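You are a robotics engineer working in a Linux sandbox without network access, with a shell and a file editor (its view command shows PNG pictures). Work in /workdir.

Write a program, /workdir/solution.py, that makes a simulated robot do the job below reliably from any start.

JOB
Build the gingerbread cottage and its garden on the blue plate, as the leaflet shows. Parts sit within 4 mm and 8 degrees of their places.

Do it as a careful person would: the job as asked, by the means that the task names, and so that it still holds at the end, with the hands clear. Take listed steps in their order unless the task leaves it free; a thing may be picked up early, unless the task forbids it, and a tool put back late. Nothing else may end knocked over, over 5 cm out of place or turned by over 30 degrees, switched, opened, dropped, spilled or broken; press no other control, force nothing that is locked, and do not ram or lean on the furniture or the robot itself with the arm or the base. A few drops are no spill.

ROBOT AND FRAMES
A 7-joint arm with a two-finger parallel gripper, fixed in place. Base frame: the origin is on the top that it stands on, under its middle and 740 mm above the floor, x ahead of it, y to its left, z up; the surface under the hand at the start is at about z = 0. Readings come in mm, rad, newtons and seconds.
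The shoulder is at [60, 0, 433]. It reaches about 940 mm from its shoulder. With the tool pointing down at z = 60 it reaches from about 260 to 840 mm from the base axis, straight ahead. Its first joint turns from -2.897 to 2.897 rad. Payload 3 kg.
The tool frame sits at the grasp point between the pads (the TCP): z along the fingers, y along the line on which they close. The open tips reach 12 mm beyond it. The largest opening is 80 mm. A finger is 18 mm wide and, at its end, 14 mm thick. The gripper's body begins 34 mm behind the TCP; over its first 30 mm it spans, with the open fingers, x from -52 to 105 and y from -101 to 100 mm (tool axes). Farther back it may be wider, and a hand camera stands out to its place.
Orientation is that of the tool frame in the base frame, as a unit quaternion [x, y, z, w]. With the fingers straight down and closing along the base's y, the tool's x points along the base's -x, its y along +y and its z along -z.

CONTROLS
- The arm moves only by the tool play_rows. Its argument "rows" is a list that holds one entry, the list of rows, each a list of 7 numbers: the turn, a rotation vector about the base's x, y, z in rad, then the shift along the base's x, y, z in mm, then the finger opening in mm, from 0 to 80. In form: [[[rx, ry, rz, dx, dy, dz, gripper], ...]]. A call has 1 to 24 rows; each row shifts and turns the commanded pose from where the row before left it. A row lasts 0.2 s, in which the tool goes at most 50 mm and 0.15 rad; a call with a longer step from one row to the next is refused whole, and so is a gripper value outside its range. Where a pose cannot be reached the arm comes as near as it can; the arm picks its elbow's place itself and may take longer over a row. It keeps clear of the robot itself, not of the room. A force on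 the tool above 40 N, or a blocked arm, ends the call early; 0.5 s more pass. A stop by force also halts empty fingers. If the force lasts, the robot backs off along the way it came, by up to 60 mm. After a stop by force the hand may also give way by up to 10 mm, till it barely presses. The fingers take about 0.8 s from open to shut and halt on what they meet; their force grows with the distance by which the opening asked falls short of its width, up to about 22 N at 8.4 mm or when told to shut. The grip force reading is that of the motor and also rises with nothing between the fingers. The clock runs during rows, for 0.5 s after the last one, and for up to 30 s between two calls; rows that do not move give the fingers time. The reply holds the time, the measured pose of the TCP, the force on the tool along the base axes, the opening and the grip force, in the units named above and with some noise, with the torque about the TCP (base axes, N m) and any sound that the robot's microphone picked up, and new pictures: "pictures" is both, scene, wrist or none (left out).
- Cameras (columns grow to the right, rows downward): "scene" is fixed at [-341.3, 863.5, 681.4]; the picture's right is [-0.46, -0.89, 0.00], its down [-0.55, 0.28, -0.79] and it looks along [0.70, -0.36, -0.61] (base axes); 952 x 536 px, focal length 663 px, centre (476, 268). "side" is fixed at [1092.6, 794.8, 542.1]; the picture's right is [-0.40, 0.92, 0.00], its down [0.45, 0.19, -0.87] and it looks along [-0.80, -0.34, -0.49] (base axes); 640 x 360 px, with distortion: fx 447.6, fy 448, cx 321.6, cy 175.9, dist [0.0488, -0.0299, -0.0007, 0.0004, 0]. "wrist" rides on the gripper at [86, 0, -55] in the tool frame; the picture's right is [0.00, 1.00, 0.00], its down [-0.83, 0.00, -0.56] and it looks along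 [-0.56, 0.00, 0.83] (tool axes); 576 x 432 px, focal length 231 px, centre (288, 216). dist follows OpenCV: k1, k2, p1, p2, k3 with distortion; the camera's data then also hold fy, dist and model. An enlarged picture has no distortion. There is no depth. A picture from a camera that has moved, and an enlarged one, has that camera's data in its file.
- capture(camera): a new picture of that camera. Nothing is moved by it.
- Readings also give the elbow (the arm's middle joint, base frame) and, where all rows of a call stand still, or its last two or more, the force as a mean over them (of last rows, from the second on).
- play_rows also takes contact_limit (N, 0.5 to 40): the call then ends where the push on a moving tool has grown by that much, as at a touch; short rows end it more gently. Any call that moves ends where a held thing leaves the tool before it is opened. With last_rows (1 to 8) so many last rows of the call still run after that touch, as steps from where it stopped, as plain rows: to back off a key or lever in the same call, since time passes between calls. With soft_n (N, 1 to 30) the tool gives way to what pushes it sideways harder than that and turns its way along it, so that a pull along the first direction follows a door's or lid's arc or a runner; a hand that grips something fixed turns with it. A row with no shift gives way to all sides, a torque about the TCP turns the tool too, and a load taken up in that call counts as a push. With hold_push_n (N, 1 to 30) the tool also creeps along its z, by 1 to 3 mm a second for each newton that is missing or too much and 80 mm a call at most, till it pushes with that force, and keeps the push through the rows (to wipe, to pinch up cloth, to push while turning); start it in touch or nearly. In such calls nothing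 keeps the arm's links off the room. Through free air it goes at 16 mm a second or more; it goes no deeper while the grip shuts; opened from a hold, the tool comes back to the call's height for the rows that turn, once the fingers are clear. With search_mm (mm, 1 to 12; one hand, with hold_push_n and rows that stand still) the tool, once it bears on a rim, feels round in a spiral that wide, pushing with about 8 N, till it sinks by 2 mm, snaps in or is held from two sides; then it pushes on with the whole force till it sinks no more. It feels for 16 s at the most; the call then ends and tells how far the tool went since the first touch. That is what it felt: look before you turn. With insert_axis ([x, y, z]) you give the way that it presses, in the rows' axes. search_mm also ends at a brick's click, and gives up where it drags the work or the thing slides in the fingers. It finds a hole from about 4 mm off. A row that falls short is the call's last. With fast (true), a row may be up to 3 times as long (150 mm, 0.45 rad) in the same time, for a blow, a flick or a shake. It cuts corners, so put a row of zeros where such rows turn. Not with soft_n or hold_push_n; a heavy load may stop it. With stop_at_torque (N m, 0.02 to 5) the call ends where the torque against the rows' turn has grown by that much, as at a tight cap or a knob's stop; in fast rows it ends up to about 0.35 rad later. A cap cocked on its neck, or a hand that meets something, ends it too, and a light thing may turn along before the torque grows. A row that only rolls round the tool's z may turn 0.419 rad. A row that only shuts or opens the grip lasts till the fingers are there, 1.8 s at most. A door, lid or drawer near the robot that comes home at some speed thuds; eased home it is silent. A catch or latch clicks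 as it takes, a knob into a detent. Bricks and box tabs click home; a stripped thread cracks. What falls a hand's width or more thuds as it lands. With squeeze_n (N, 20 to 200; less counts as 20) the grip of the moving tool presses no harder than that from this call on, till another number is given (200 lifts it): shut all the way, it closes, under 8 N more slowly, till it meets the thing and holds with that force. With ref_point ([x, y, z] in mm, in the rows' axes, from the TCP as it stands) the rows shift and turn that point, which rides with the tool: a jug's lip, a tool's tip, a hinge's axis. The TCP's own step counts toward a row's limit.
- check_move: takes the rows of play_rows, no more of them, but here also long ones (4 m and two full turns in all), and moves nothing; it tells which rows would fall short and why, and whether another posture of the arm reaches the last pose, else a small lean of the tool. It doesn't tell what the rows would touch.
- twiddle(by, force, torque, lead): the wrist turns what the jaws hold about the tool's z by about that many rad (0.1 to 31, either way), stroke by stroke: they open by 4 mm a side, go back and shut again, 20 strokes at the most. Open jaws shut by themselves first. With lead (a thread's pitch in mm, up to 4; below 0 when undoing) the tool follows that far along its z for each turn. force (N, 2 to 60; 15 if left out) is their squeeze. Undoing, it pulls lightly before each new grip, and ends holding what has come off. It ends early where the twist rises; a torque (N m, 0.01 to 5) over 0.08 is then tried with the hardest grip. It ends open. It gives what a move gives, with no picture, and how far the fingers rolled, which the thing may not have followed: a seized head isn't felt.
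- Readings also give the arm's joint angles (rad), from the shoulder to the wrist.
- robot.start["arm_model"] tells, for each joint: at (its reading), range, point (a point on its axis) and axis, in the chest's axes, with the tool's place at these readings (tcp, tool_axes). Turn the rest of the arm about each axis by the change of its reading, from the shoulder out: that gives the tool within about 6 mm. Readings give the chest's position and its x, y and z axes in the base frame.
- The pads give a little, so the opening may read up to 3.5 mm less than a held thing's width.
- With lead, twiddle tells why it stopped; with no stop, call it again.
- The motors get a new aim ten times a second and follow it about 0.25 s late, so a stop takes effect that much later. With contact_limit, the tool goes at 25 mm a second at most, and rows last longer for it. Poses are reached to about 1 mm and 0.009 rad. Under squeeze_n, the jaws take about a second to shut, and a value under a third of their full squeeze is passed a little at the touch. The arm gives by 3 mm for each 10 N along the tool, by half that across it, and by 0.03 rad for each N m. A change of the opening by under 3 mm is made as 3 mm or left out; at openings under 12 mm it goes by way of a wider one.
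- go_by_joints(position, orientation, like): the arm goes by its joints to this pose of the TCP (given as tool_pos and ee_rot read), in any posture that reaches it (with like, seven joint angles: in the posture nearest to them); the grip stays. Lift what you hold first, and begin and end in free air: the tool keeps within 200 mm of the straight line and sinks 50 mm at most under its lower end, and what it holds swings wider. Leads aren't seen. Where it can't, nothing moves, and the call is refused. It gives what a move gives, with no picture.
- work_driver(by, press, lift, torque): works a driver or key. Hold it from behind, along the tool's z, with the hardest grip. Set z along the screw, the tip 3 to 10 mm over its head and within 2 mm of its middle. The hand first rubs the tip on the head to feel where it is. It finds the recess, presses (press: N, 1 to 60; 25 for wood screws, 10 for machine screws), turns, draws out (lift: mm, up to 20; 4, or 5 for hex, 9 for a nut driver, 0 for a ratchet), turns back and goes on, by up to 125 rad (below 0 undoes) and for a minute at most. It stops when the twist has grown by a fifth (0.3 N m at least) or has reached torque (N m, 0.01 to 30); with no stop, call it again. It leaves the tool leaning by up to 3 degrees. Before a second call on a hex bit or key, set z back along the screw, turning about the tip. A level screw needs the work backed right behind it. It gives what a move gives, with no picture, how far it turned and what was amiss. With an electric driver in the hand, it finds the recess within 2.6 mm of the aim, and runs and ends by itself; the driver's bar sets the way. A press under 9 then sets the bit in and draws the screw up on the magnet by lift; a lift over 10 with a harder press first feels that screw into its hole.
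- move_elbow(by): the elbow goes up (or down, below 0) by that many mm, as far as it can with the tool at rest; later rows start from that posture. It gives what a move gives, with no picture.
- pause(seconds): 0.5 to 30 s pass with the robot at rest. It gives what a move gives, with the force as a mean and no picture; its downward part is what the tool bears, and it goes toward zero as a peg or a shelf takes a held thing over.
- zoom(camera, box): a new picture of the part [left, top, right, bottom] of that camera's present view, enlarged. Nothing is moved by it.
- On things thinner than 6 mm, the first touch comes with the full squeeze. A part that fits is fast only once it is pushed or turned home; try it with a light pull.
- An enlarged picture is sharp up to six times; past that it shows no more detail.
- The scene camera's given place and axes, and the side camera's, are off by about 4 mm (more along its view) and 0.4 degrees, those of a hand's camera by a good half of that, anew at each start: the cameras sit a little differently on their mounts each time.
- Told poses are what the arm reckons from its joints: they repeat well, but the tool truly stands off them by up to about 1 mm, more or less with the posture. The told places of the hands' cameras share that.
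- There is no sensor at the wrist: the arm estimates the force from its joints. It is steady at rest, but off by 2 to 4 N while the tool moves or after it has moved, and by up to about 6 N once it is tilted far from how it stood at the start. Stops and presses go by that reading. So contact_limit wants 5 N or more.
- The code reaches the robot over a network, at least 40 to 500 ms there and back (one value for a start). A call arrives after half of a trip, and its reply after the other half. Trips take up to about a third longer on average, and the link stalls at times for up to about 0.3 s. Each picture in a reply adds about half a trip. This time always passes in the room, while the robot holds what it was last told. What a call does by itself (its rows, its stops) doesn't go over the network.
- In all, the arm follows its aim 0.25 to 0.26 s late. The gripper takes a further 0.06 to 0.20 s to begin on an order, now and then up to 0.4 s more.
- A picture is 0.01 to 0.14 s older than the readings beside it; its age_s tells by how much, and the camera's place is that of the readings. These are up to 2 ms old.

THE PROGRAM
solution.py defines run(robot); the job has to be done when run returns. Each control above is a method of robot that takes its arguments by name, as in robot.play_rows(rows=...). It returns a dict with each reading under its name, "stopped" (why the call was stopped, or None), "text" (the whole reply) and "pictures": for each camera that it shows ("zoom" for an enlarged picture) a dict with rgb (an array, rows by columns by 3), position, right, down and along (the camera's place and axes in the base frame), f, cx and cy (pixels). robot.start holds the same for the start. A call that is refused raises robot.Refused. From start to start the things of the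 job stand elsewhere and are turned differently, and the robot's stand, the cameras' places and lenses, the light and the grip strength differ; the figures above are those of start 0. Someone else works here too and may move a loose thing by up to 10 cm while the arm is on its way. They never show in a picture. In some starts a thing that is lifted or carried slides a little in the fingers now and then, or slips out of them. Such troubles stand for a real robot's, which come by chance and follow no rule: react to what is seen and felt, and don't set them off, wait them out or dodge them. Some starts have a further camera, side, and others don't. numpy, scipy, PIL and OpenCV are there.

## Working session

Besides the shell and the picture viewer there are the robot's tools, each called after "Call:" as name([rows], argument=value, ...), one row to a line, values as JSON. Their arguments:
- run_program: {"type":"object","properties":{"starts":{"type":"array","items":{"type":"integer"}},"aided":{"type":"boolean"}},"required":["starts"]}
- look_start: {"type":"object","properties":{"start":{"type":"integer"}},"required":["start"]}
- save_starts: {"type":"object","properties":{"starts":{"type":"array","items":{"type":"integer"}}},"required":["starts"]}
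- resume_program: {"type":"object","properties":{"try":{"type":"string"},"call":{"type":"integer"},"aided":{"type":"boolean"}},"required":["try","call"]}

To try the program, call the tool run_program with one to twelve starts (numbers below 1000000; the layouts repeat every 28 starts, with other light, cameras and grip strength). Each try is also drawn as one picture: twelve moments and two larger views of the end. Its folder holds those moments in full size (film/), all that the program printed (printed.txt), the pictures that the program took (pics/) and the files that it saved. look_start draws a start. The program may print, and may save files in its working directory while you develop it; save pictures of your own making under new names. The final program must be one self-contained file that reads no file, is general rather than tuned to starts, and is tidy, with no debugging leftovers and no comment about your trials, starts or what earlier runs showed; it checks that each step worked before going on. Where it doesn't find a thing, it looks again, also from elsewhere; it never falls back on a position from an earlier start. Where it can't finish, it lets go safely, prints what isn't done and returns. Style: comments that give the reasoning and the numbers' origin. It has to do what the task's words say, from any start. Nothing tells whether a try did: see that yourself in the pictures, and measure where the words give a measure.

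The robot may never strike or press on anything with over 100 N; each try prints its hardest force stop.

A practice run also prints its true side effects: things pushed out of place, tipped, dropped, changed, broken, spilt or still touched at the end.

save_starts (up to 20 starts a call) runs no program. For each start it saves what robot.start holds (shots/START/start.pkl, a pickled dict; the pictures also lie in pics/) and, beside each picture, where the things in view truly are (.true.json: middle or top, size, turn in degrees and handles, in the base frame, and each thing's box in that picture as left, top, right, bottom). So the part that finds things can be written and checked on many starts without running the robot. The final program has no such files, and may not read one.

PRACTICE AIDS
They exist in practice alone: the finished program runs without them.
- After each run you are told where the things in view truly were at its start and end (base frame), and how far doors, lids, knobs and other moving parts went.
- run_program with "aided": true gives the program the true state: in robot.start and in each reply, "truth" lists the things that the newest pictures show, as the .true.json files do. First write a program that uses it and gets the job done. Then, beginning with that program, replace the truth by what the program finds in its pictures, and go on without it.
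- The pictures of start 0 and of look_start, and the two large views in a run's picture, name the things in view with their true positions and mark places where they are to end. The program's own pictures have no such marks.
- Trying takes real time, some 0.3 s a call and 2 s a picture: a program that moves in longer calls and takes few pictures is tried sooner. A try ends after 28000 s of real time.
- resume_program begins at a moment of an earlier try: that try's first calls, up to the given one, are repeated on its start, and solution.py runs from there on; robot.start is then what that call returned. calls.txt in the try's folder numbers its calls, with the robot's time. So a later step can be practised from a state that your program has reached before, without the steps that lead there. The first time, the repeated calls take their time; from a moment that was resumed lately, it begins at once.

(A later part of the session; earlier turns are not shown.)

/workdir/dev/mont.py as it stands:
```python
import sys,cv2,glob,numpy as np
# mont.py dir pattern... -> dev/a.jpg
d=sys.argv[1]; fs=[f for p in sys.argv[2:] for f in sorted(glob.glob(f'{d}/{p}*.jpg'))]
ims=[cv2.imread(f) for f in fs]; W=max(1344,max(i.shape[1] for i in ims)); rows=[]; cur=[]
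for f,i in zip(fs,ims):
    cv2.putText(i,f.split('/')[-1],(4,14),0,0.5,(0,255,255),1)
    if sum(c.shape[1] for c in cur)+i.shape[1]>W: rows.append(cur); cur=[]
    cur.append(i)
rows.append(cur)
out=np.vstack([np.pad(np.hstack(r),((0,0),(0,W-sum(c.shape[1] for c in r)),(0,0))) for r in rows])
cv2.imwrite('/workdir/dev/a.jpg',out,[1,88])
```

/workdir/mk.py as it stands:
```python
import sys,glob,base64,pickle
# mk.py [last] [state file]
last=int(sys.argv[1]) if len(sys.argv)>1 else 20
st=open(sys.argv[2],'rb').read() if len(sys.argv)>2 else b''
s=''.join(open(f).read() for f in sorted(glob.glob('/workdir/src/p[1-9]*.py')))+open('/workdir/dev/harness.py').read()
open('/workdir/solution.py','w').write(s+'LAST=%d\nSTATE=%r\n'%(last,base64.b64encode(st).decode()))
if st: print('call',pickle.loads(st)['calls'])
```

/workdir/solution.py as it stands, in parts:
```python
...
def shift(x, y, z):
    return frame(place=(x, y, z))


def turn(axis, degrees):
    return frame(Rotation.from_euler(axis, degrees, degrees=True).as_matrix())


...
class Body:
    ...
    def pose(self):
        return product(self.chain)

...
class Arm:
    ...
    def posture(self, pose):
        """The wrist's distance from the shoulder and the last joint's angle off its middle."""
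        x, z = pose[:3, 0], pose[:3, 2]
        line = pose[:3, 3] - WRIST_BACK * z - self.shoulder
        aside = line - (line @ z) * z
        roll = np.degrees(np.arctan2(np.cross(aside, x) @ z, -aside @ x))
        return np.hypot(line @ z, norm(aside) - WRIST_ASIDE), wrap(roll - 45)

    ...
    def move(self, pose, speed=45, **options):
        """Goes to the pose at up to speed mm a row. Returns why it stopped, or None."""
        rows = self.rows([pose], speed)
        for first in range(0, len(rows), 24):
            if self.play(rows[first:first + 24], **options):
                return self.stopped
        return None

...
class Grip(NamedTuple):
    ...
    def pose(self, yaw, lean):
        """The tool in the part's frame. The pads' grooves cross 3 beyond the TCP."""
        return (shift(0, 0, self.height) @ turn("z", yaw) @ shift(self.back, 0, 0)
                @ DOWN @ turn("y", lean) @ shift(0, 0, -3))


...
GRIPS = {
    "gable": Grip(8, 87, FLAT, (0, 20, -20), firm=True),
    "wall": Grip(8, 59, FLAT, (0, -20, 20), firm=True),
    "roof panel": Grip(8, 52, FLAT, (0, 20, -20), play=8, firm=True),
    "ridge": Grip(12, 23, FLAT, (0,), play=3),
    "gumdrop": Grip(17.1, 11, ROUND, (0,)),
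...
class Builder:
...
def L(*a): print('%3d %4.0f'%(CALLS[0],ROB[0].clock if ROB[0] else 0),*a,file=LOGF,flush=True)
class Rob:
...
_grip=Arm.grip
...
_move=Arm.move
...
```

View /workdir/dev/a.jpg

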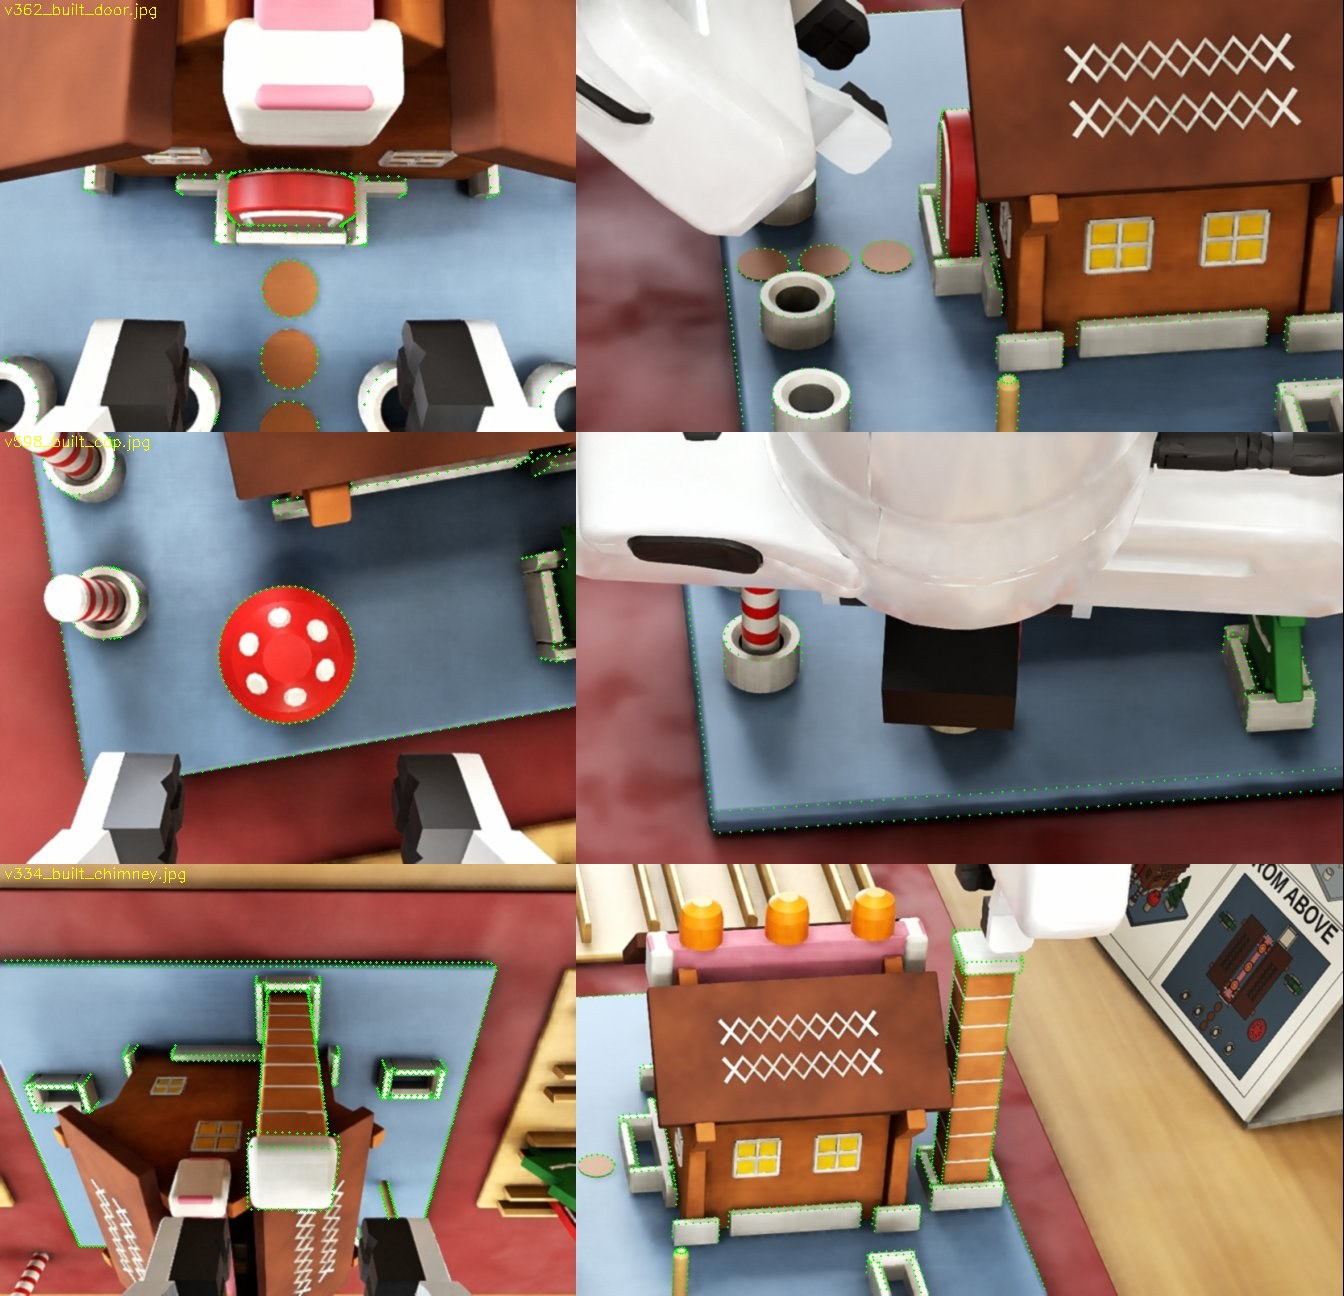

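```bash
cd /workdir; cat > dev/lg.sh <<'E'
#!/bin/bash
# lg.sh run from to
sed -n "/$2/,/${3:-END}/p" runs/$1/log.txt | grep -v 'loose 0.[89]\|loose 1.0' | sed 's/plate \[[^]]*\] //; s/{[^}]*} //; s/ force \[.*//; s/  */ /g; s/stopped in row/row/; s/; the commanded.*//' | cut -c1-${4:-130}
E
chmod +x dev/lg.sh; dev/lg.sh 029_start5 cal; echo; dev/lg.sh 029_start3 'STEP 2' 'STEP 6'; echo;  dev/lg.sh 029_start3 'STEP 19'; echo; dev/lg.sh 029_start4 'STEP 11' 'STEP 12'; cp runs/029_start3/v1*trouble.jpg runs/029_start5/v900_trouble.jpg; cp runs/029_start4/v*built_door.jpg runs/029_start5/v901_trouble.jpg; ls runs/029_start5/v*; python3 dev/mont.py runs/029_start5 'v06*trouble' 'v9*trouble'
```

```text
 22 26 cal 0.70 [ 1.83 -2. 0.11 0.03 -0.08 0.07] [ 1.82 -0.6 -0.53 0.27 0.18 0.08] [274.77 463.51 17.11]
 52 58 seek 0 -> 22
 52 58 STEP 0 gable real 117
 61 100 grip 0 -> 7.5 21.0
 66 105 held [0.89 0.39] part [-3.56 0.11 -1.3 0.04 -7.85 0.25]
 67 109 STOP play_rows row 9: the force on the tool passed its limit at 40 N (the readings are from after the stop) [0.3, -1.5, 5.
 67 109 TEXT ['stops so far: 1, the hardest at 40 N']
 67 109 move err [-0.46 1. 6.81] [0.1 0.15 0.1 ] w 7.3 21.0
 67 109 TROUBLE row 9: the force on the tool passed its limit at [276.9 405.6 129.9]
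 70 112 TEXT ['stops so far: 1, the hardest at 40 N']
 71 113 TEXT ['stops so far: 1, the hardest at 40 N']
 72 114 TEXT ['stops so far: 1, the hardest at 40 N']
 73 115 TEXT ['stops so far: 1, the hardest at 40 N']
 75 115 held [0.87 0.4 ] part [ -5.74 0.17 1.53 0.34 -13.17 -0.11]
 76 118 STOP play_rows row 9: the force on the tool passed its limit at 40 N (the readings are from after the stop) [0.4, 1.4, 1.2
 76 118 TEXT ['stops so far: 2, the hardest at 40 N']
 76 118 move err [0.64 0.74 6.05] [ 0.09 -0.24 0.08] w 7.3 20.9
 76 118 TROUBLE row 9: the force on the tool passed its limit at [280.1 405. 132.5]
 79 122 TEXT ['stops so far: 2, the hardest at 40 N']
 80 123 TEXT ['stops so far: 2, the hardest at 40 N']
 81 124 TEXT ['stops so far: 2, the hardest at 40 N']
 83 124 held [0.88 0.48] part [ -6.34 0.22 2.62 0.68 -16.56 -0.35]
 84 127 TEXT ['stops so far: 2, the hardest at 40 N']
 84 127 move err [2.2 1.3 5.15] [-0.09 0.2 -0.1 ] w 7.3 21.4
 84 127 TROUBLE the arm did not reach its pose [281.4 405.8 133.3]
 87 130 TEXT ['stops so far: 2, the hardest at 40 N']
 87 130 move err [-1.8 -1.63 -5.93] [-0.43 -0.33 0.04] w 7.3 20.7
 88 131 TEXT ['stops so far: 2, the hardest at 40 N']
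 89 132 TEXT ['stops so far: 2, the hardest at 40 N']
 91 132 held [0.87 0.5 ] part [ -2.68 0.23 -0.2 1.18 -22.14 -0.18]
 92 135 TEXT ['stops so far: 2, the hardest at 40 N']
 92 135 move err [0.38 1.87 5.53] [0.14 0.3 0.24] w 7.3 20.5
 92 135 TROUBLE the arm did not reach its pose [277. 405.9 130.2]
 95 139 TEXT ['stops so far: 2, the hardest at 40 N']
 95 139 move err [-1.18 -1.63 -5.75] [ 0.28 -0.07 -0.01] w 7.3 21.3
 96 140 TEXT ['stops so far: 2, the hardest at 40 N']
 97 140 TEXT ['stops so far: 2, the hardest at 40 N']
 99 140 held [0.87 0.45] part [ -2.5 0.3 -0.76 1.28 -22.28 -0.23]
100 144 TEXT ['stops so far: 2, the hardest at 40 N']
100 144 move err [0.02 0.94 5.45] [ 0.19 0.25 -0.02] w 7.3 20.7
100 144 TROUBLE the arm did not reach its pose [277.1 405.5 129.9]
103 147 TEXT ['stops so far: 2, the hardest at 40 N']
103 147 move err [-0.49 -1.66 -5.06] [-0.4 -0.04 -0.15] w 7.3 20.9
103 147 FAILED gave up
103 147 FAILED gave up
105 147 END real 239

100 162 STEP 2 wall real 219
111 180 grip 0 -> 6.7 22.3
112 181 STOP play_rows row 3: the held thing left the tool [1.4, 0.2, 0.7]
117 189 held [0.88 0.26] part [-0.42 -0.01 0.25 -0.02 -0.58 0.07]
123 197 held [0.94 0.45] part [-0.71 0.12 5.25 -0.58 -3.06 0.45]
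124 200 move err [-0.49 -0.08 0.37] [ 0.12 -0.09 -0.07] w 0.0 23.2
125 201 grip 16 -> 16.1 0.1
128 203 built [0.93 0.49] part [-0.25 -0.17 -0.48 -0.65 0.35 -1.26]
128 203 STEP 3 wall real 252
138 219 grip 0 -> 6.4 22.6
143 226 held [0.88 0.64] part [ 0.53 -0.1 -0.04 -0.09 -1.6 -0.63]
149 235 held [0.89 0.75] part [ 0.35 -0.08 1.62 -0.61 -2.24 -0.8 ]
150 238 STOP play_rows row 8: touch [-0.4, 0.7, 0.7]
150 238 move err [ 0.53 -0.55 6.02] [-0.49 0. 0.1 ] w 6.2 22.1
150 238 TROUBLE it did not go in [304.9 433.5 84.4]
161 250 held [0.88 0.64] part [-0.17 -0.14 -0.06 -0.79 -4.64 -0.71]
167 258 held [0.89 0.7 ] part [-0.3 -0.12 1.77 -0.96 -4.11 -0.96]
168 262 STOP play_rows row 8: touch [1.8, 1.2, 1.1]
168 262 move err [ 0.55 -0.42 5.25] [ 0.16 -0.09 -0.12] w 6.2 21.9
169 264 grip 16 -> 16.3 0.1
172 266 built [0.93 0.81] part [ 1.06 0.83 0.12 0.8 -0.22 -1.01]
172 266 STEP 4 roof panel real 324
182 282 grip 0 -> 6.7 22.4
187 289 held [0.93 0.79] part [-3.43 -0.13 3.96 -0.07 -3.12 0.42]
190 292 held [0.9 0.76] part [-4.28 -0.04 5.12 -0.49 -3.86 0.29]
191 295 move err [-0.67 -0.67 -0.31] [ 0.33 -0.25 -0.01] w 6.7 22.4
192 297 grip 24 -> 23.7 0.3
195 299 built [0.94 0.75] part [-3.11 1.2 -2.87 0.36 -0.22 0.19]
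195 299 STEP 5 roof panel real 359
205 315 grip 0 -> 6.9 23.1
210 322 held [0.9 0.82] part [ 0.39 0.13 1.6 0.21 -0.32 -0.21]
213 326 held [0.93 0.85] part [ 0.8 0.02 1.81 0.31 -0.01 -0.45]
214 329 move err [ 1.28 -0.08 1.21] [ 0.13 0.21 -0.07] w 6.9 22.5
216 331 grip 24 -> 23.9 0.4
219 333 built [0.92 0.95] part [ 0.2 -0.53 0.22 0.53 0.09 -0.15]
219 333 STEP 6 ridge real 394

605 842 STEP 19 cap real 967
611 854 move err [ 1.11 3.11 18.16] [ 0.11 -2.46 -0.13] w 49.5 0.1
611 854 TROUBLE the arm did not reach its pose [694. 472.8 62.4]
614 856 move err [ 0.99 -1.45 -7.17] [0.11 1.02 0.07] w 49.5 0.0
615 860 move err [ -2.2 -3.4 -10.3] [-0.34 1.64 -0.15] w 49.5 0.0
621 867 move err [ 3.43 3.21 15.15] [ 0.39 -1.7 -0.06] w 49.5 0.0
621 867 TROUBLE the arm did not reach its pose [695.9 472.9 59.8]
624 870 move err [-0.9 -2.16 -7.23] [-0.1 0.58 0.06] w 49.5 0.0
625 873 move err [-2.7 -1.3 -7.9] [-0.6 1.25 -0.34] w 49.5 0.1
637 887 pinch 3 41.4 37.5 35.0/1.9
642 894 held [0.85 0.86] part [-0. 0.04 0.84 -0.04 0.21 0.01]
645 897 held [0.89 0.88] part [ 0.31 0.04 0.61 -0.03 0.11 0.03]
646 900 move err [ 0.41 -0.18 0.73] [ 0.01 0.03 -0.08] w 35.0 2.2
648 900 held [0.87 0.94] part [ 0.88 0.01 -0.12 -0.01 -0.29 0.06]
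649 903 grip 43.1 -> 43.0 0.2
652 905 built [0.92 0.99] part [ 0.01 0.35 1.25 0.09 -0.45 0. ]
653 908 END real 1031

374 538 STEP 11 door real 626
389 559 pinch 6 35.7 32.8 30.0/1.1 37.0 32.1 30.0/2.2
394 564 held [0.87 0.94] part [ 0.07 0.01 0.18 -0.07 -0.61 0.14]
398 569 held [0.9 0.54] part [ 0.16 -0. 0.53 -0.11 0.07 0.18]
399 573 move err [ 0.45 0.42 -0.21] [-0.15 0.01 -0.41] w 30.0 2.5
401 573 held [0.95 0.35] part [-1.04 -0.02 -0.37 -0.12 0.03 0.19]
402 576 grip 38 -> 37.9 0.1
405 578 built [0.81 0.57] part [-0.35 -3.23 -0.34 2.46 0.01 0.04]
405 578 STEP 12 tree real 671
runs/029_start5/v052_seek.jpg
runs/029_start5/v056_loose_gable.jpg
runs/029_start5/v058_loose_gable.jpg
runs/029_start5/v060_loose_gable.jpg
runs/029_start5/v066_held_gable.jpg
runs/029_start5/v069_trouble.jpg
runs/029_start5/v075_held_gable.jpg
runs/029_start5/v078_trouble.jpg
runs/029_start5/v083_held_gable.jpg
runs/029_start5/v086_trouble.jpg
runs/029_start5/v091_held_gable.jpg
runs/029_start5/v094_trouble.jpg
runs/029_start5/v099_held_gable.jpg
runs/029_start5/v102_trouble.jpg
runs/029_start5/v105_trouble.jpg
runs/029_start5/v900_trouble.jpg
runs/029_start5/v901_trouble.jpg
```

View /workdir/dev/a.jpg

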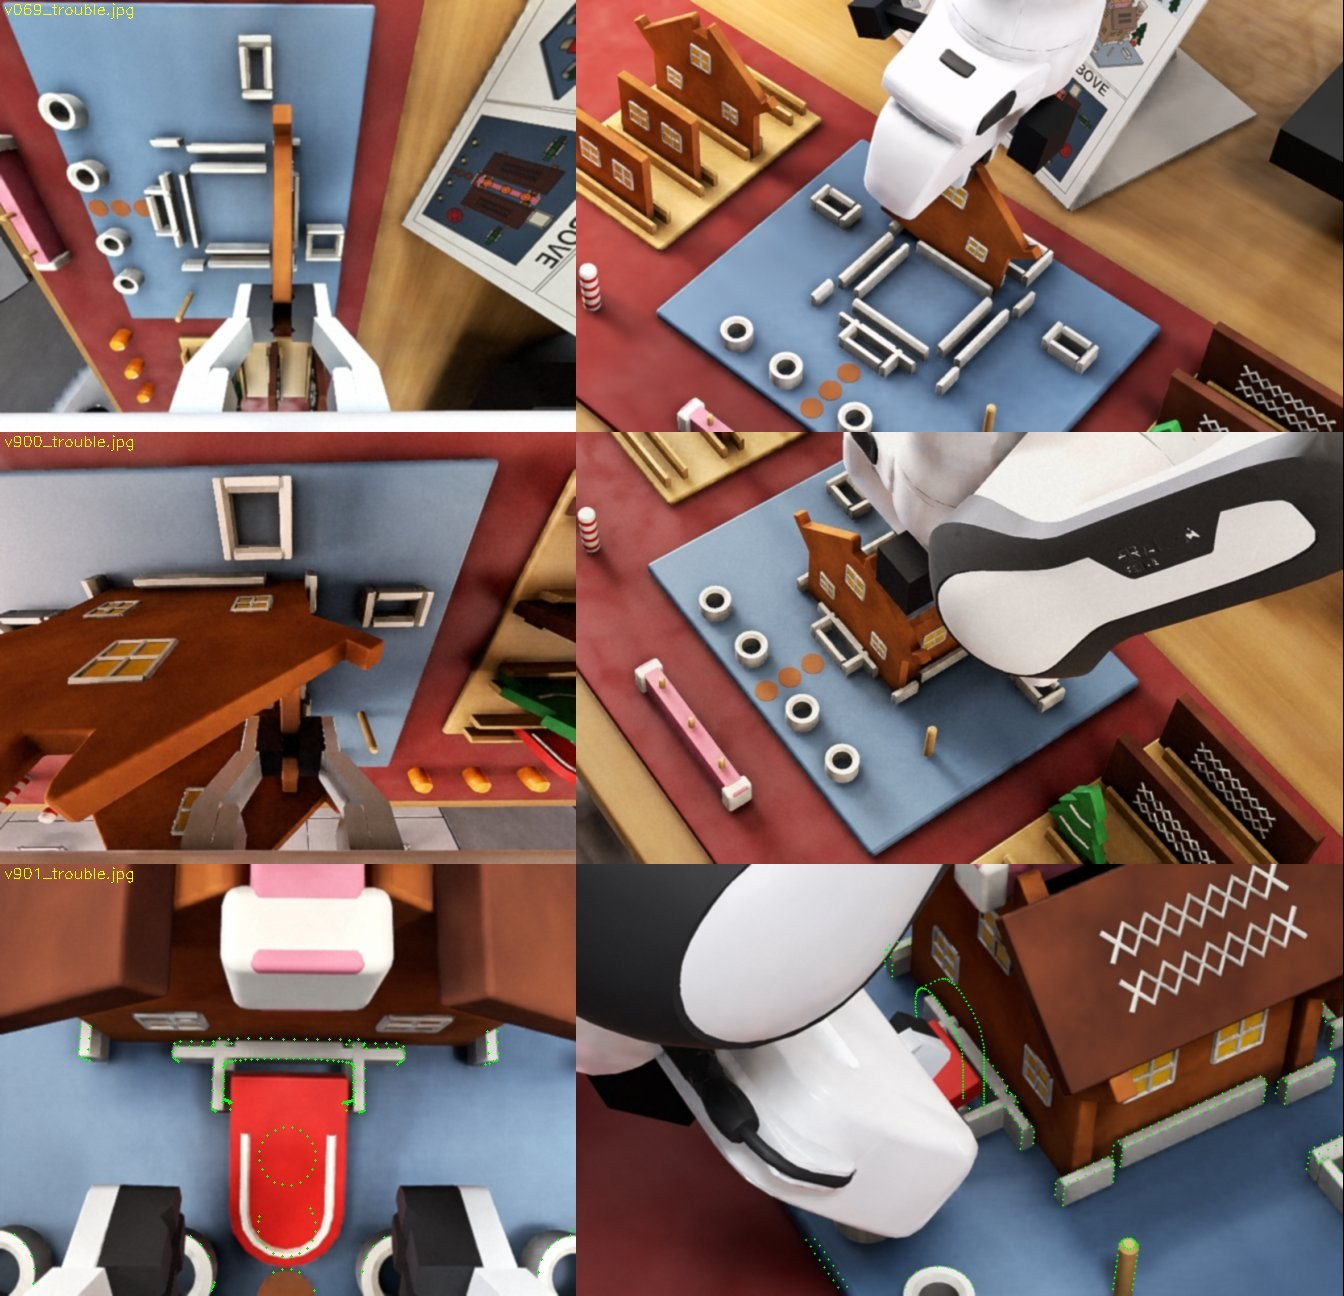

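```bash
cd /workdir; cat > dev/exp_slip.py <<'E'

def run(robot):
    r=ROB[0]=Rob(robot); b=r.b=Builder(r); arm=b.arm
    def truth(name,near):
        o=r.capture(camera='wrist'); t=[t for t in o['truth'] if name in t['name']]
        return min(t,key=lambda t:norm(np.array(t['centre'][:2])-near[:2]))
    t=[t for t in robot.start['truth'] if 'wall' in t['name']]; t=max(t,key=lambda t:t['centre'][1]); c=np.array(t['centre'],float)
    up=arm.pose.copy(); up[2,3]=380; arm.move(up)
    P=shift(c[0],c[1],13)@turn('z',t['yaw']); arm.opening=22
    yaw=min((0,180),key=lambda y:abs(arm.posture(P@GRIPS['wall'].pose(y,0))[1]))
    G=lambda h:P@GRIPS['wall']._replace(height=h).pose(yaw,0)
    arm.move(shift(0,0,150)@G(59)); arm.move(shift(0,0,40)@G(59))
    for i in range(10):
        h=(38,59)[i%2]; t=truth('wall',c); P[:2,3]=t['centre'][:2]
        if abs(t['centre'][2]-46)>2: L('fallen',t); break
        arm.move(G(h),speed=10,contact_limit=10); _grip(arm,0,squeeze=(20,20,200,200)[i%4]); z0=arm.pose[2,3]; out=[]; t0=r.clock
        for k,dz in enumerate((20,32,25,32,25,32)):
            s=_move(arm,shift(0,0,dz)@G(h),speed=8); t=truth('wall',c); out.append('%.1fs:%.0f%s'%(r.clock-t0,(arm.pose[2,3]-z0)-(t['centre'][2]-46),'L' if s else ''))
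            if arm.width<3: out.append('lost'); break
        L('G',h,'%.0fN'%arm.force,*out)
        if arm.width>3: _move(arm,shift(0,0,-(t['centre'][2]-46)+0.5)@arm.pose,speed=5,contact_limit=10)
        _grip(arm,22); arm.move(shift(0,0,40)@G(59),speed=15)
E
python3 mk.py; cat dev/exp_slip.py >> solution.py
```

```text
(no output)
```

Call:
run_program(starts=[1,3,5,6], aided=true)

```text
start 1: the program ran to its end; ended at 184 s after 184 calls; force stops 0; side effects: none; picture: runs/030_start1/film.png
truly, at the start (base frame, mm): cottage plate middle [277.0, 450.0, 28.0], turned -179.0 degrees; gingerbread gable middle [512.0, 409.0, 67.0], turned -179.0 degrees; gingerbread gable middle [513.0, 359.0, 67.0], turned -179.0 degrees; gingerbread wall middle [510.0, 509.0, 46.0], turned -179.0 degrees; gingerbread wall middle [511.0, 459.0, 46.0], turned -179.0 degrees; gingerbread roof panel middle [42.0, 400.0, 42.0], turned -179.0 degrees; gingerbread roof panel middle [43.0, 350.0, 42.0], turned -179.0 degrees; wafer ridge middle [273.0, 610.0, 23.0], turned -89.0 degrees; orange gumdrop middle [104.0, 581.0, 17.0], turned -179.0 degrees; orange gumdrop middle [49.0, 580.0, 17.0], turned -179.0 degrees; orange gumdrop middle [-6.0, 579.0, 17.0], turned -179.0 degrees; biscuit door middle [41.0, 500.0, 39.0], turned -179.0 degrees; biscuit tree middle [76.0, 451.0, 53.0], turned -179.0 degrees; biscuit tree middle [8.0, 449.0, 53.0], turned -179.0 degrees; fudge chimney middle [-82.0, 358.0, 71.0], turned -179.0 degrees; peppermint post middle [614.0, 591.0, 28.0], turned -179.0 degrees
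truly, at the end (base frame, mm): cottage plate middle [277.0, 450.0, 28.0], turned -179.0 degrees; gingerbread gable middle [513.0, 395.0, 66.0], turned -179.0 degrees; gingerbread gable middle [513.0, 357.0, 67.0], turned -179.0 degrees; gingerbread wall middle [511.0, 506.0, 46.0], turned -179.0 degrees; gingerbread wall middle [511.0, 457.0, 46.0], turned -179.0 degrees; gingerbread roof panel middle [42.0, 400.0, 42.0], turned -179.0 degrees; gingerbread roof panel middle [43.0, 350.0, 42.0], turned -179.0 degrees; wafer ridge middle [273.0, 610.0, 23.0], turned -89.0 degrees; orange gumdrop middle [104.0, 581.0, 17.0], turned -179.0 degrees; orange gumdrop middle [49.0, 580.0, 17.0], turned -179.0 degrees; orange gumdrop middle [-6.0, 579.0, 17.0], turned -179.0 degrees; biscuit door middle [41.0, 500.0, 39.0], turned -179.0 degrees; biscuit tree middle [76.0, 451.0, 53.0], turned -179.0 degrees; biscuit tree middle [8.0, 449.0, 53.0], turned -179.0 degrees; fudge chimney middle [-82.0, 358.0, 71.0], turned -179.0 degrees; peppermint post middle [614.0, 591.0, 28.0], turned -179.0 degrees

start 3: the program ran to its end; ended at 212 s after 183 calls; force stops 0; side effects: none; picture: runs/030_start3/film.png
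truly, at the start (base frame, mm): cottage plate middle [349.0, 449.0, 28.0], turned 180.0 degrees; gingerbread gable middle [583.0, 403.0, 67.0], turned 180.0 degrees; gingerbread gable middle [583.0, 353.0, 67.0], turned 180.0 degrees; gingerbread wall middle [584.0, 503.0, 46.0], turned 180.0 degrees; gingerbread wall middle [584.0, 453.0, 46.0], turned 180.0 degrees; gingerbread roof panel middle [113.0, 405.0, 42.0], turned 180.0 degrees; gingerbread roof panel middle [113.0, 355.0, 42.0], turned 180.0 degrees; wafer ridge middle [349.0, 609.0, 23.0], turned -90.0 degrees; orange gumdrop middle [179.0, 585.0, 17.0], turned 180.0 degrees; orange gumdrop middle [124.0, 585.0, 17.0], turned 180.0 degrees; orange gumdrop middle [69.0, 585.0, 17.0], turned 180.0 degrees; biscuit door middle [114.0, 505.0, 39.0], turned 180.0 degrees; biscuit tree middle [148.0, 455.0, 53.0], turned 180.0 degrees; biscuit tree middle [80.0, 455.0, 53.0], turned 180.0 degrees; fudge chimney middle [-12.0, 366.0, 71.0], turned 180.0 degrees; peppermint post middle [689.0, 582.0, 28.0], turned 180.0 degrees
truly, at the end (base frame, mm): cottage plate middle [349.0, 449.0, 28.0], turned 180.0 degrees; gingerbread gable middle [584.0, 390.0, 66.0], turned 180.0 degrees; gingerbread gable middle [583.0, 352.0, 67.0], turned -180.0 degrees; gingerbread wall middle [586.0, 501.0, 46.0], turned 180.0 degrees; gingerbread wall middle [584.0, 452.0, 46.0], turned -180.0 degrees; gingerbread roof panel middle [113.0, 405.0, 42.0], turned 180.0 degrees; gingerbread roof panel middle [113.0, 355.0, 42.0], turned 180.0 degrees; wafer ridge middle [349.0, 609.0, 23.0], turned -90.0 degrees; orange gumdrop middle [179.0, 585.0, 17.0], turned 180.0 degrees; orange gumdrop middle [124.0, 585.0, 17.0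], turned 180.0 degrees; orange gumdrop middle [69.0, 585.0, 17.0], turned 180.0 degrees; biscuit door middle [114.0, 505.0, 39.0], turned 180.0 degrees; biscuit tree middle [148.0, 455.0, 53.0], turned 180.0 degrees; biscuit tree middle [80.0, 455.0, 53.0], turned 180.0 degrees; fudge chimney middle [-12.0, 366.0, 71.0], turned 180.0 degrees; peppermint post middle [689.0, 582.0, 28.0], turned 180.0 degrees

start 5: the program ran to its end; ended at 179 s after 184 calls; force stops 0; side effects: none; picture: runs/030_start5/film.png
truly, at the start (base frame, mm): cottage plate middle [274.0, 464.0, 28.0], turned 180.0 degrees; gingerbread gable middle [509.0, 417.0, 67.0], turned 180.0 degrees; gingerbread gable middle [509.0, 367.0, 67.0], turned 180.0 degrees; gingerbread wall middle [509.0, 517.0, 46.0], turned 180.0 degrees; gingerbread wall middle [509.0, 467.0, 46.0], turned 180.0 degrees; gingerbread roof panel middle [39.0, 420.0, 42.0], turned 180.0 degrees; gingerbread roof panel middle [39.0, 370.0, 42.0], turned 180.0 degrees; wafer ridge middle [275.0, 624.0, 23.0], turned -90.0 degrees; orange gumdrop middle [105.0, 599.0, 17.0], turned 180.0 degrees; orange gumdrop middle [50.0, 600.0, 17.0], turned 180.0 degrees; orange gumdrop middle [-5.0, 600.0, 17.0], turned 180.0 degrees; biscuit door middle [39.0, 520.0, 39.0], turned 180.0 degrees; biscuit tree middle [73.0, 470.0, 53.0], turned 180.0 degrees; biscuit tree middle [5.0, 470.0, 53.0], turned 180.0 degrees; fudge chimney middle [-86.0, 380.0, 71.0], turned 180.0 degrees; peppermint post middle [615.0, 597.0, 28.0], turned 180.0 degrees
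truly, at the end (base frame, mm): cottage plate middle [274.0, 464.0, 28.0], turned 180.0 degrees; gingerbread gable middle [509.0, 405.0, 66.0], turned 180.0 degrees; gingerbread gable middle [509.0, 367.0, 67.0], turned 180.0 degrees; gingerbread wall middle [510.0, 517.0, 46.0], turned -180.0 degrees; gingerbread wall middle [509.0, 467.0, 46.0], turned 180.0 degrees; gingerbread roof panel middle [39.0, 420.0, 42.0], turned 180.0 degrees; gingerbread roof panel middle [39.0, 370.0, 42.0], turned 180.0 degrees; wafer ridge middle [275.0, 624.0, 23.0], turned -90.0 degrees; orange gumdrop middle [105.0, 599.0, 17.0], turned 180.0 degrees; orange gumdrop middle [50.0, 600.0, 17.0], turned 180.0 degrees; orange gumdrop middle [-5.0, 600.0, 17.0], turned 180.0 degrees; biscuit door middle [39.0, 520.0, 39.0], turned 180.0 degrees; biscuit tree middle [73.0, 470.0, 53.0], turned 180.0 degrees; biscuit tree middle [5.0, 470.0, 53.0], turned 180.0 degrees; fudge chimney middle [-86.0, 380.0, 71.0], turned 180.0 degrees; peppermint post middle [615.0, 597.0, 28.0], turned 180.0 degrees

start 6: the program ran to its end; ended at 182 s after 183 calls; force stops 0; side effects: none; picture: runs/030_start6/film.png
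truly, at the start (base frame, mm): cottage plate middle [422.0, 347.0, 28.0], turned -179.0 degrees; gingerbread gable middle [657.0, 304.0, 67.0], turned -179.0 degrees; gingerbread gable middle [658.0, 254.0, 67.0], turned -179.0 degrees; gingerbread wall middle [656.0, 404.0, 46.0], turned -179.0 degrees; gingerbread wall middle [657.0, 354.0, 46.0], turned -179.0 degrees; gingerbread roof panel middle [187.0, 299.0, 42.0], turned -179.0 degrees; gingerbread roof panel middle [188.0, 249.0, 42.0], turned -179.0 degrees; wafer ridge middle [420.0, 507.0, 23.0], turned -89.0 degrees; orange gumdrop middle [250.0, 480.0, 17.0], turned -179.0 degrees; orange gumdrop middle [195.0, 479.0, 17.0], turned -179.0 degrees; orange gumdrop middle [140.0, 479.0, 17.0], turned -179.0 degrees; biscuit door middle [186.0, 399.0, 39.0], turned -179.0 degrees; biscuit tree middle [221.0, 350.0, 53.0], turned -179.0 degrees; biscuit tree middle [153.0, 349.0, 53.0], turned -179.0 degrees; fudge chimney middle [63.0, 258.0, 71.0], turned -179.0 degrees; peppermint post middle [760.0, 485.0, 28.0], turned -179.0 degrees
truly, at the end (base frame, mm): cottage plate middle [422.0, 347.0, 28.0], turned -179.0 degrees; gingerbread gable middle [657.0, 306.0, 67.0], turned -179.0 degrees; gingerbread gable middle [658.0, 255.0, 67.0], turned -179.0 degrees; gingerbread wall middle [659.0, 406.0, 46.0], turned -179.0 degrees; gingerbread wall middle [657.0, 355.0, 46.0], turned -179.0 degrees; gingerbread roof panel middle [187.0, 299.0, 42.0], turned -179.0 degrees; gingerbread roof panel middle [188.0, 249.0, 42.0], turned -179.0 degrees; wafer ridge middle [420.0, 507.0, 23.0], turned -89.0 degrees; orange gumdrop middle [250.0, 480.0, 17.0], turned -179.0 degrees; orange gumdrop middle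 [195.0, 479.0, 17.0], turned -179.0 degrees; orange gumdrop middle [140.0, 479.0, 17.0], turned -179.0 degrees; biscuit door middle [186.0, 399.0, 39.0], turned -179.0 degrees; biscuit tree middle [221.0, 350.0, 53.0], turned -179.0 degrees; biscuit tree middle [153.0, 349.0, 53.0], turned -179.0 degrees; fudge chimney middle [63.0, 258.0, 71.0], turned -179.0 degrees; peppermint post middle [760.0, 485.0, 28.0], turned -179.0 degrees
```

```bash
cd /workdir; for s in 1 3 5 6; do echo $s; grep ' G \|fallen' runs/030_start$s/log.txt | cut -c5-150; done
```

```text
1
  22 G 38 22N 1.3s:0 2.5s:-2 3.6s:0 4.7s:-0 5.8s:0 7.0s:-0
  39 G 59 16N 1.3s:0 2.6s:0 3.7s:0 4.8s:-0 5.9s:-0 7.0s:0
  56 G 38 27N 1.2s:0 2.6s:0 3.7s:-0 4.8s:-0 6.1s:-0 7.2s:0
  73 G 59 27N 1.2s:-0 2.5s:1 3.6s:1 4.7s:-1 5.8s:-0 7.0s:0
  91 G 38 16N 1.3s:-0 2.6s:-0 3.9s:-0 4.9s:-0 6.0s:0 7.3s:-0
 109 G 59 17N 1.2s:0 2.6s:0 3.7s:0 4.8s:-0 5.9s:0 7.1s:-1
 126 G 38 28N 1.2s:-0 2.6s:-0 3.9s:-0 5.1s:0 6.2s:0 7.3s:-0
 143 G 59 27N 1.3s:-0 2.6s:-0 3.8s:-0 5.1s:-1 6.2s:-0 7.3s:0
 161 G 38 16N 1.3s:-0 2.6s:0 3.7s:0 4.8s:0 5.9s:-0 7.0s:-1
 178 G 59 17N 1.3s:-1 2.6s:-0 3.8s:-0 5.0s:-0 6.1s:0 7.3s:-0
3
  22 G 38 22N 1.5s:0 3.1s:1 4.6s:0 6.1s:0 7.6s:-0 9.1s:-1
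  42 G 59 24N 1.4s:0 3.1s:0 4.6s:1 6.0s:-0 7.5s:-0 9.2s:-0
  63 G 38 30N 1.4s:0 3.1s:0 4.6s:0 6.1s:0 7.5s:0 9.0s:-1
  83 G 59 30N 1.4s:-0 3.1s:0 4.6s:0 6.1s:-1 7.6s:1 9.1s:-0
 103 G 38 29N 1.4s:0 3.1s:-1 4.6s:-0 6.0s:-1 7.5s:-0 9.0s:-1
 124 G 59 18N 1.4s:-0 3.1s:0 4.5s:-0 6.0s:-0 7.5s:0 8.9s:0
 144 G 38 30N 1.5s:-2 3.1s:-0 4.6s:0 6.1s:1 7.6s:0 9.1s:0
 164 G 59 30N 1.4s:0 3.0s:-0 4.5s:0 6.0s:-0 7.5s:0 9.0s:-0
 185 G 38 29N 1.4s:1 3.1s:-0 4.6s:-0 6.0s:-1 7.5s:0 9.0s:-0
 205 G 59 18N 1.4s:0 3.0s:-1 4.5s:-0 6.0s:-0 7.5s:-0 8.9s:-1
5
  22 G 38 21N 1.2s:-1 2.6s:-1 3.7s:0 4.8s:-0 5.9s:-0 7.0s:-0
  38 G 59 21N 1.3s:-0 2.6s:-0 3.7s:0 4.8s:-0 5.9s:-0 7.0s:0
  55 G 38 21N 1.3s:1 2.6s:0 3.6s:-0 4.7s:-1 5.8s:0 7.1s:-0
  72 G 59 21N 1.3s:-0 2.6s:-0 3.7s:-0 4.8s:-0 5.9s:-0 7.0s:-0
  89 G 38 20N 1.3s:0 2.6s:-0 3.7s:0 4.8s:0 5.9s:0 7.0s:0
 106 G 59 21N 1.2s:-0 2.5s:0 3.7s:1 4.8s:0 5.9s:0 6.9s:-0
 123 G 38 21N 1.3s:0 2.6s:-0 3.7s:-1 5.0s:-0 6.1s:-0 7.3s:0
 140 G 59 21N 1.2s:-0 2.5s:-0 3.6s:-0 4.7s:0 5.8s:0 6.9s:0
 157 G 38 21N 1.3s:0 2.6s:-0 3.9s:0 5.1s:-0 6.2s:-0 7.3s:-0
 173 G 59 21N 1.3s:-0 2.6s:0 3.8s:0 5.0s:-0 6.0s:-0 7.2s:0
6
  18 G 38 25N 1.3s:-1 2.6s:-0 3.7s:0 4.9s:0 6.0s:1 7.2s:-1
  36 G 59 19N 1.2s:0 2.6s:-0 3.7s:1 4.9s:0 6.0s:-0 7.1s:-1
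  54 G 38 32N 1.4s:0 2.7s:0 3.9s:0 5.2s:0 6.3s:-0 7.5s:0
  70 G 59 32N 1.2s:-1 2.6s:-0 3.7s:0 4.8s:-1 6.0s:0 7.1s:-0
  89 G 38 19N 1.2s:0 2.6s:0 3.7s:-0 5.0s:-0 6.2s:-1 7.3s:0
 107 G 59 20N 1.3s:0 2.7s:-1 3.8s:-0 4.9s:-0 6.1s:0 7.2s:-1
 124 G 38 32N 1.2s:-0 2.6s:-0 3.7s:-0 4.8s:-0 6.0s:-0 7.1s:-1
 141 G 59 32N 1.3s:-0 2.6s:-1 3.8s:-0 4.9s:-0 6.0s:-0 7.2s:-1
 159 G 38 19N 1.3s:0 2.6s:-0 3.8s:-0 4.9s:0 6.0s:0 7.2s:0
 177 G 59 19N 1.3s:-0 2.6s:-0 3.7s:0 5.0s:0 6.2s:0 7.3s:0
```

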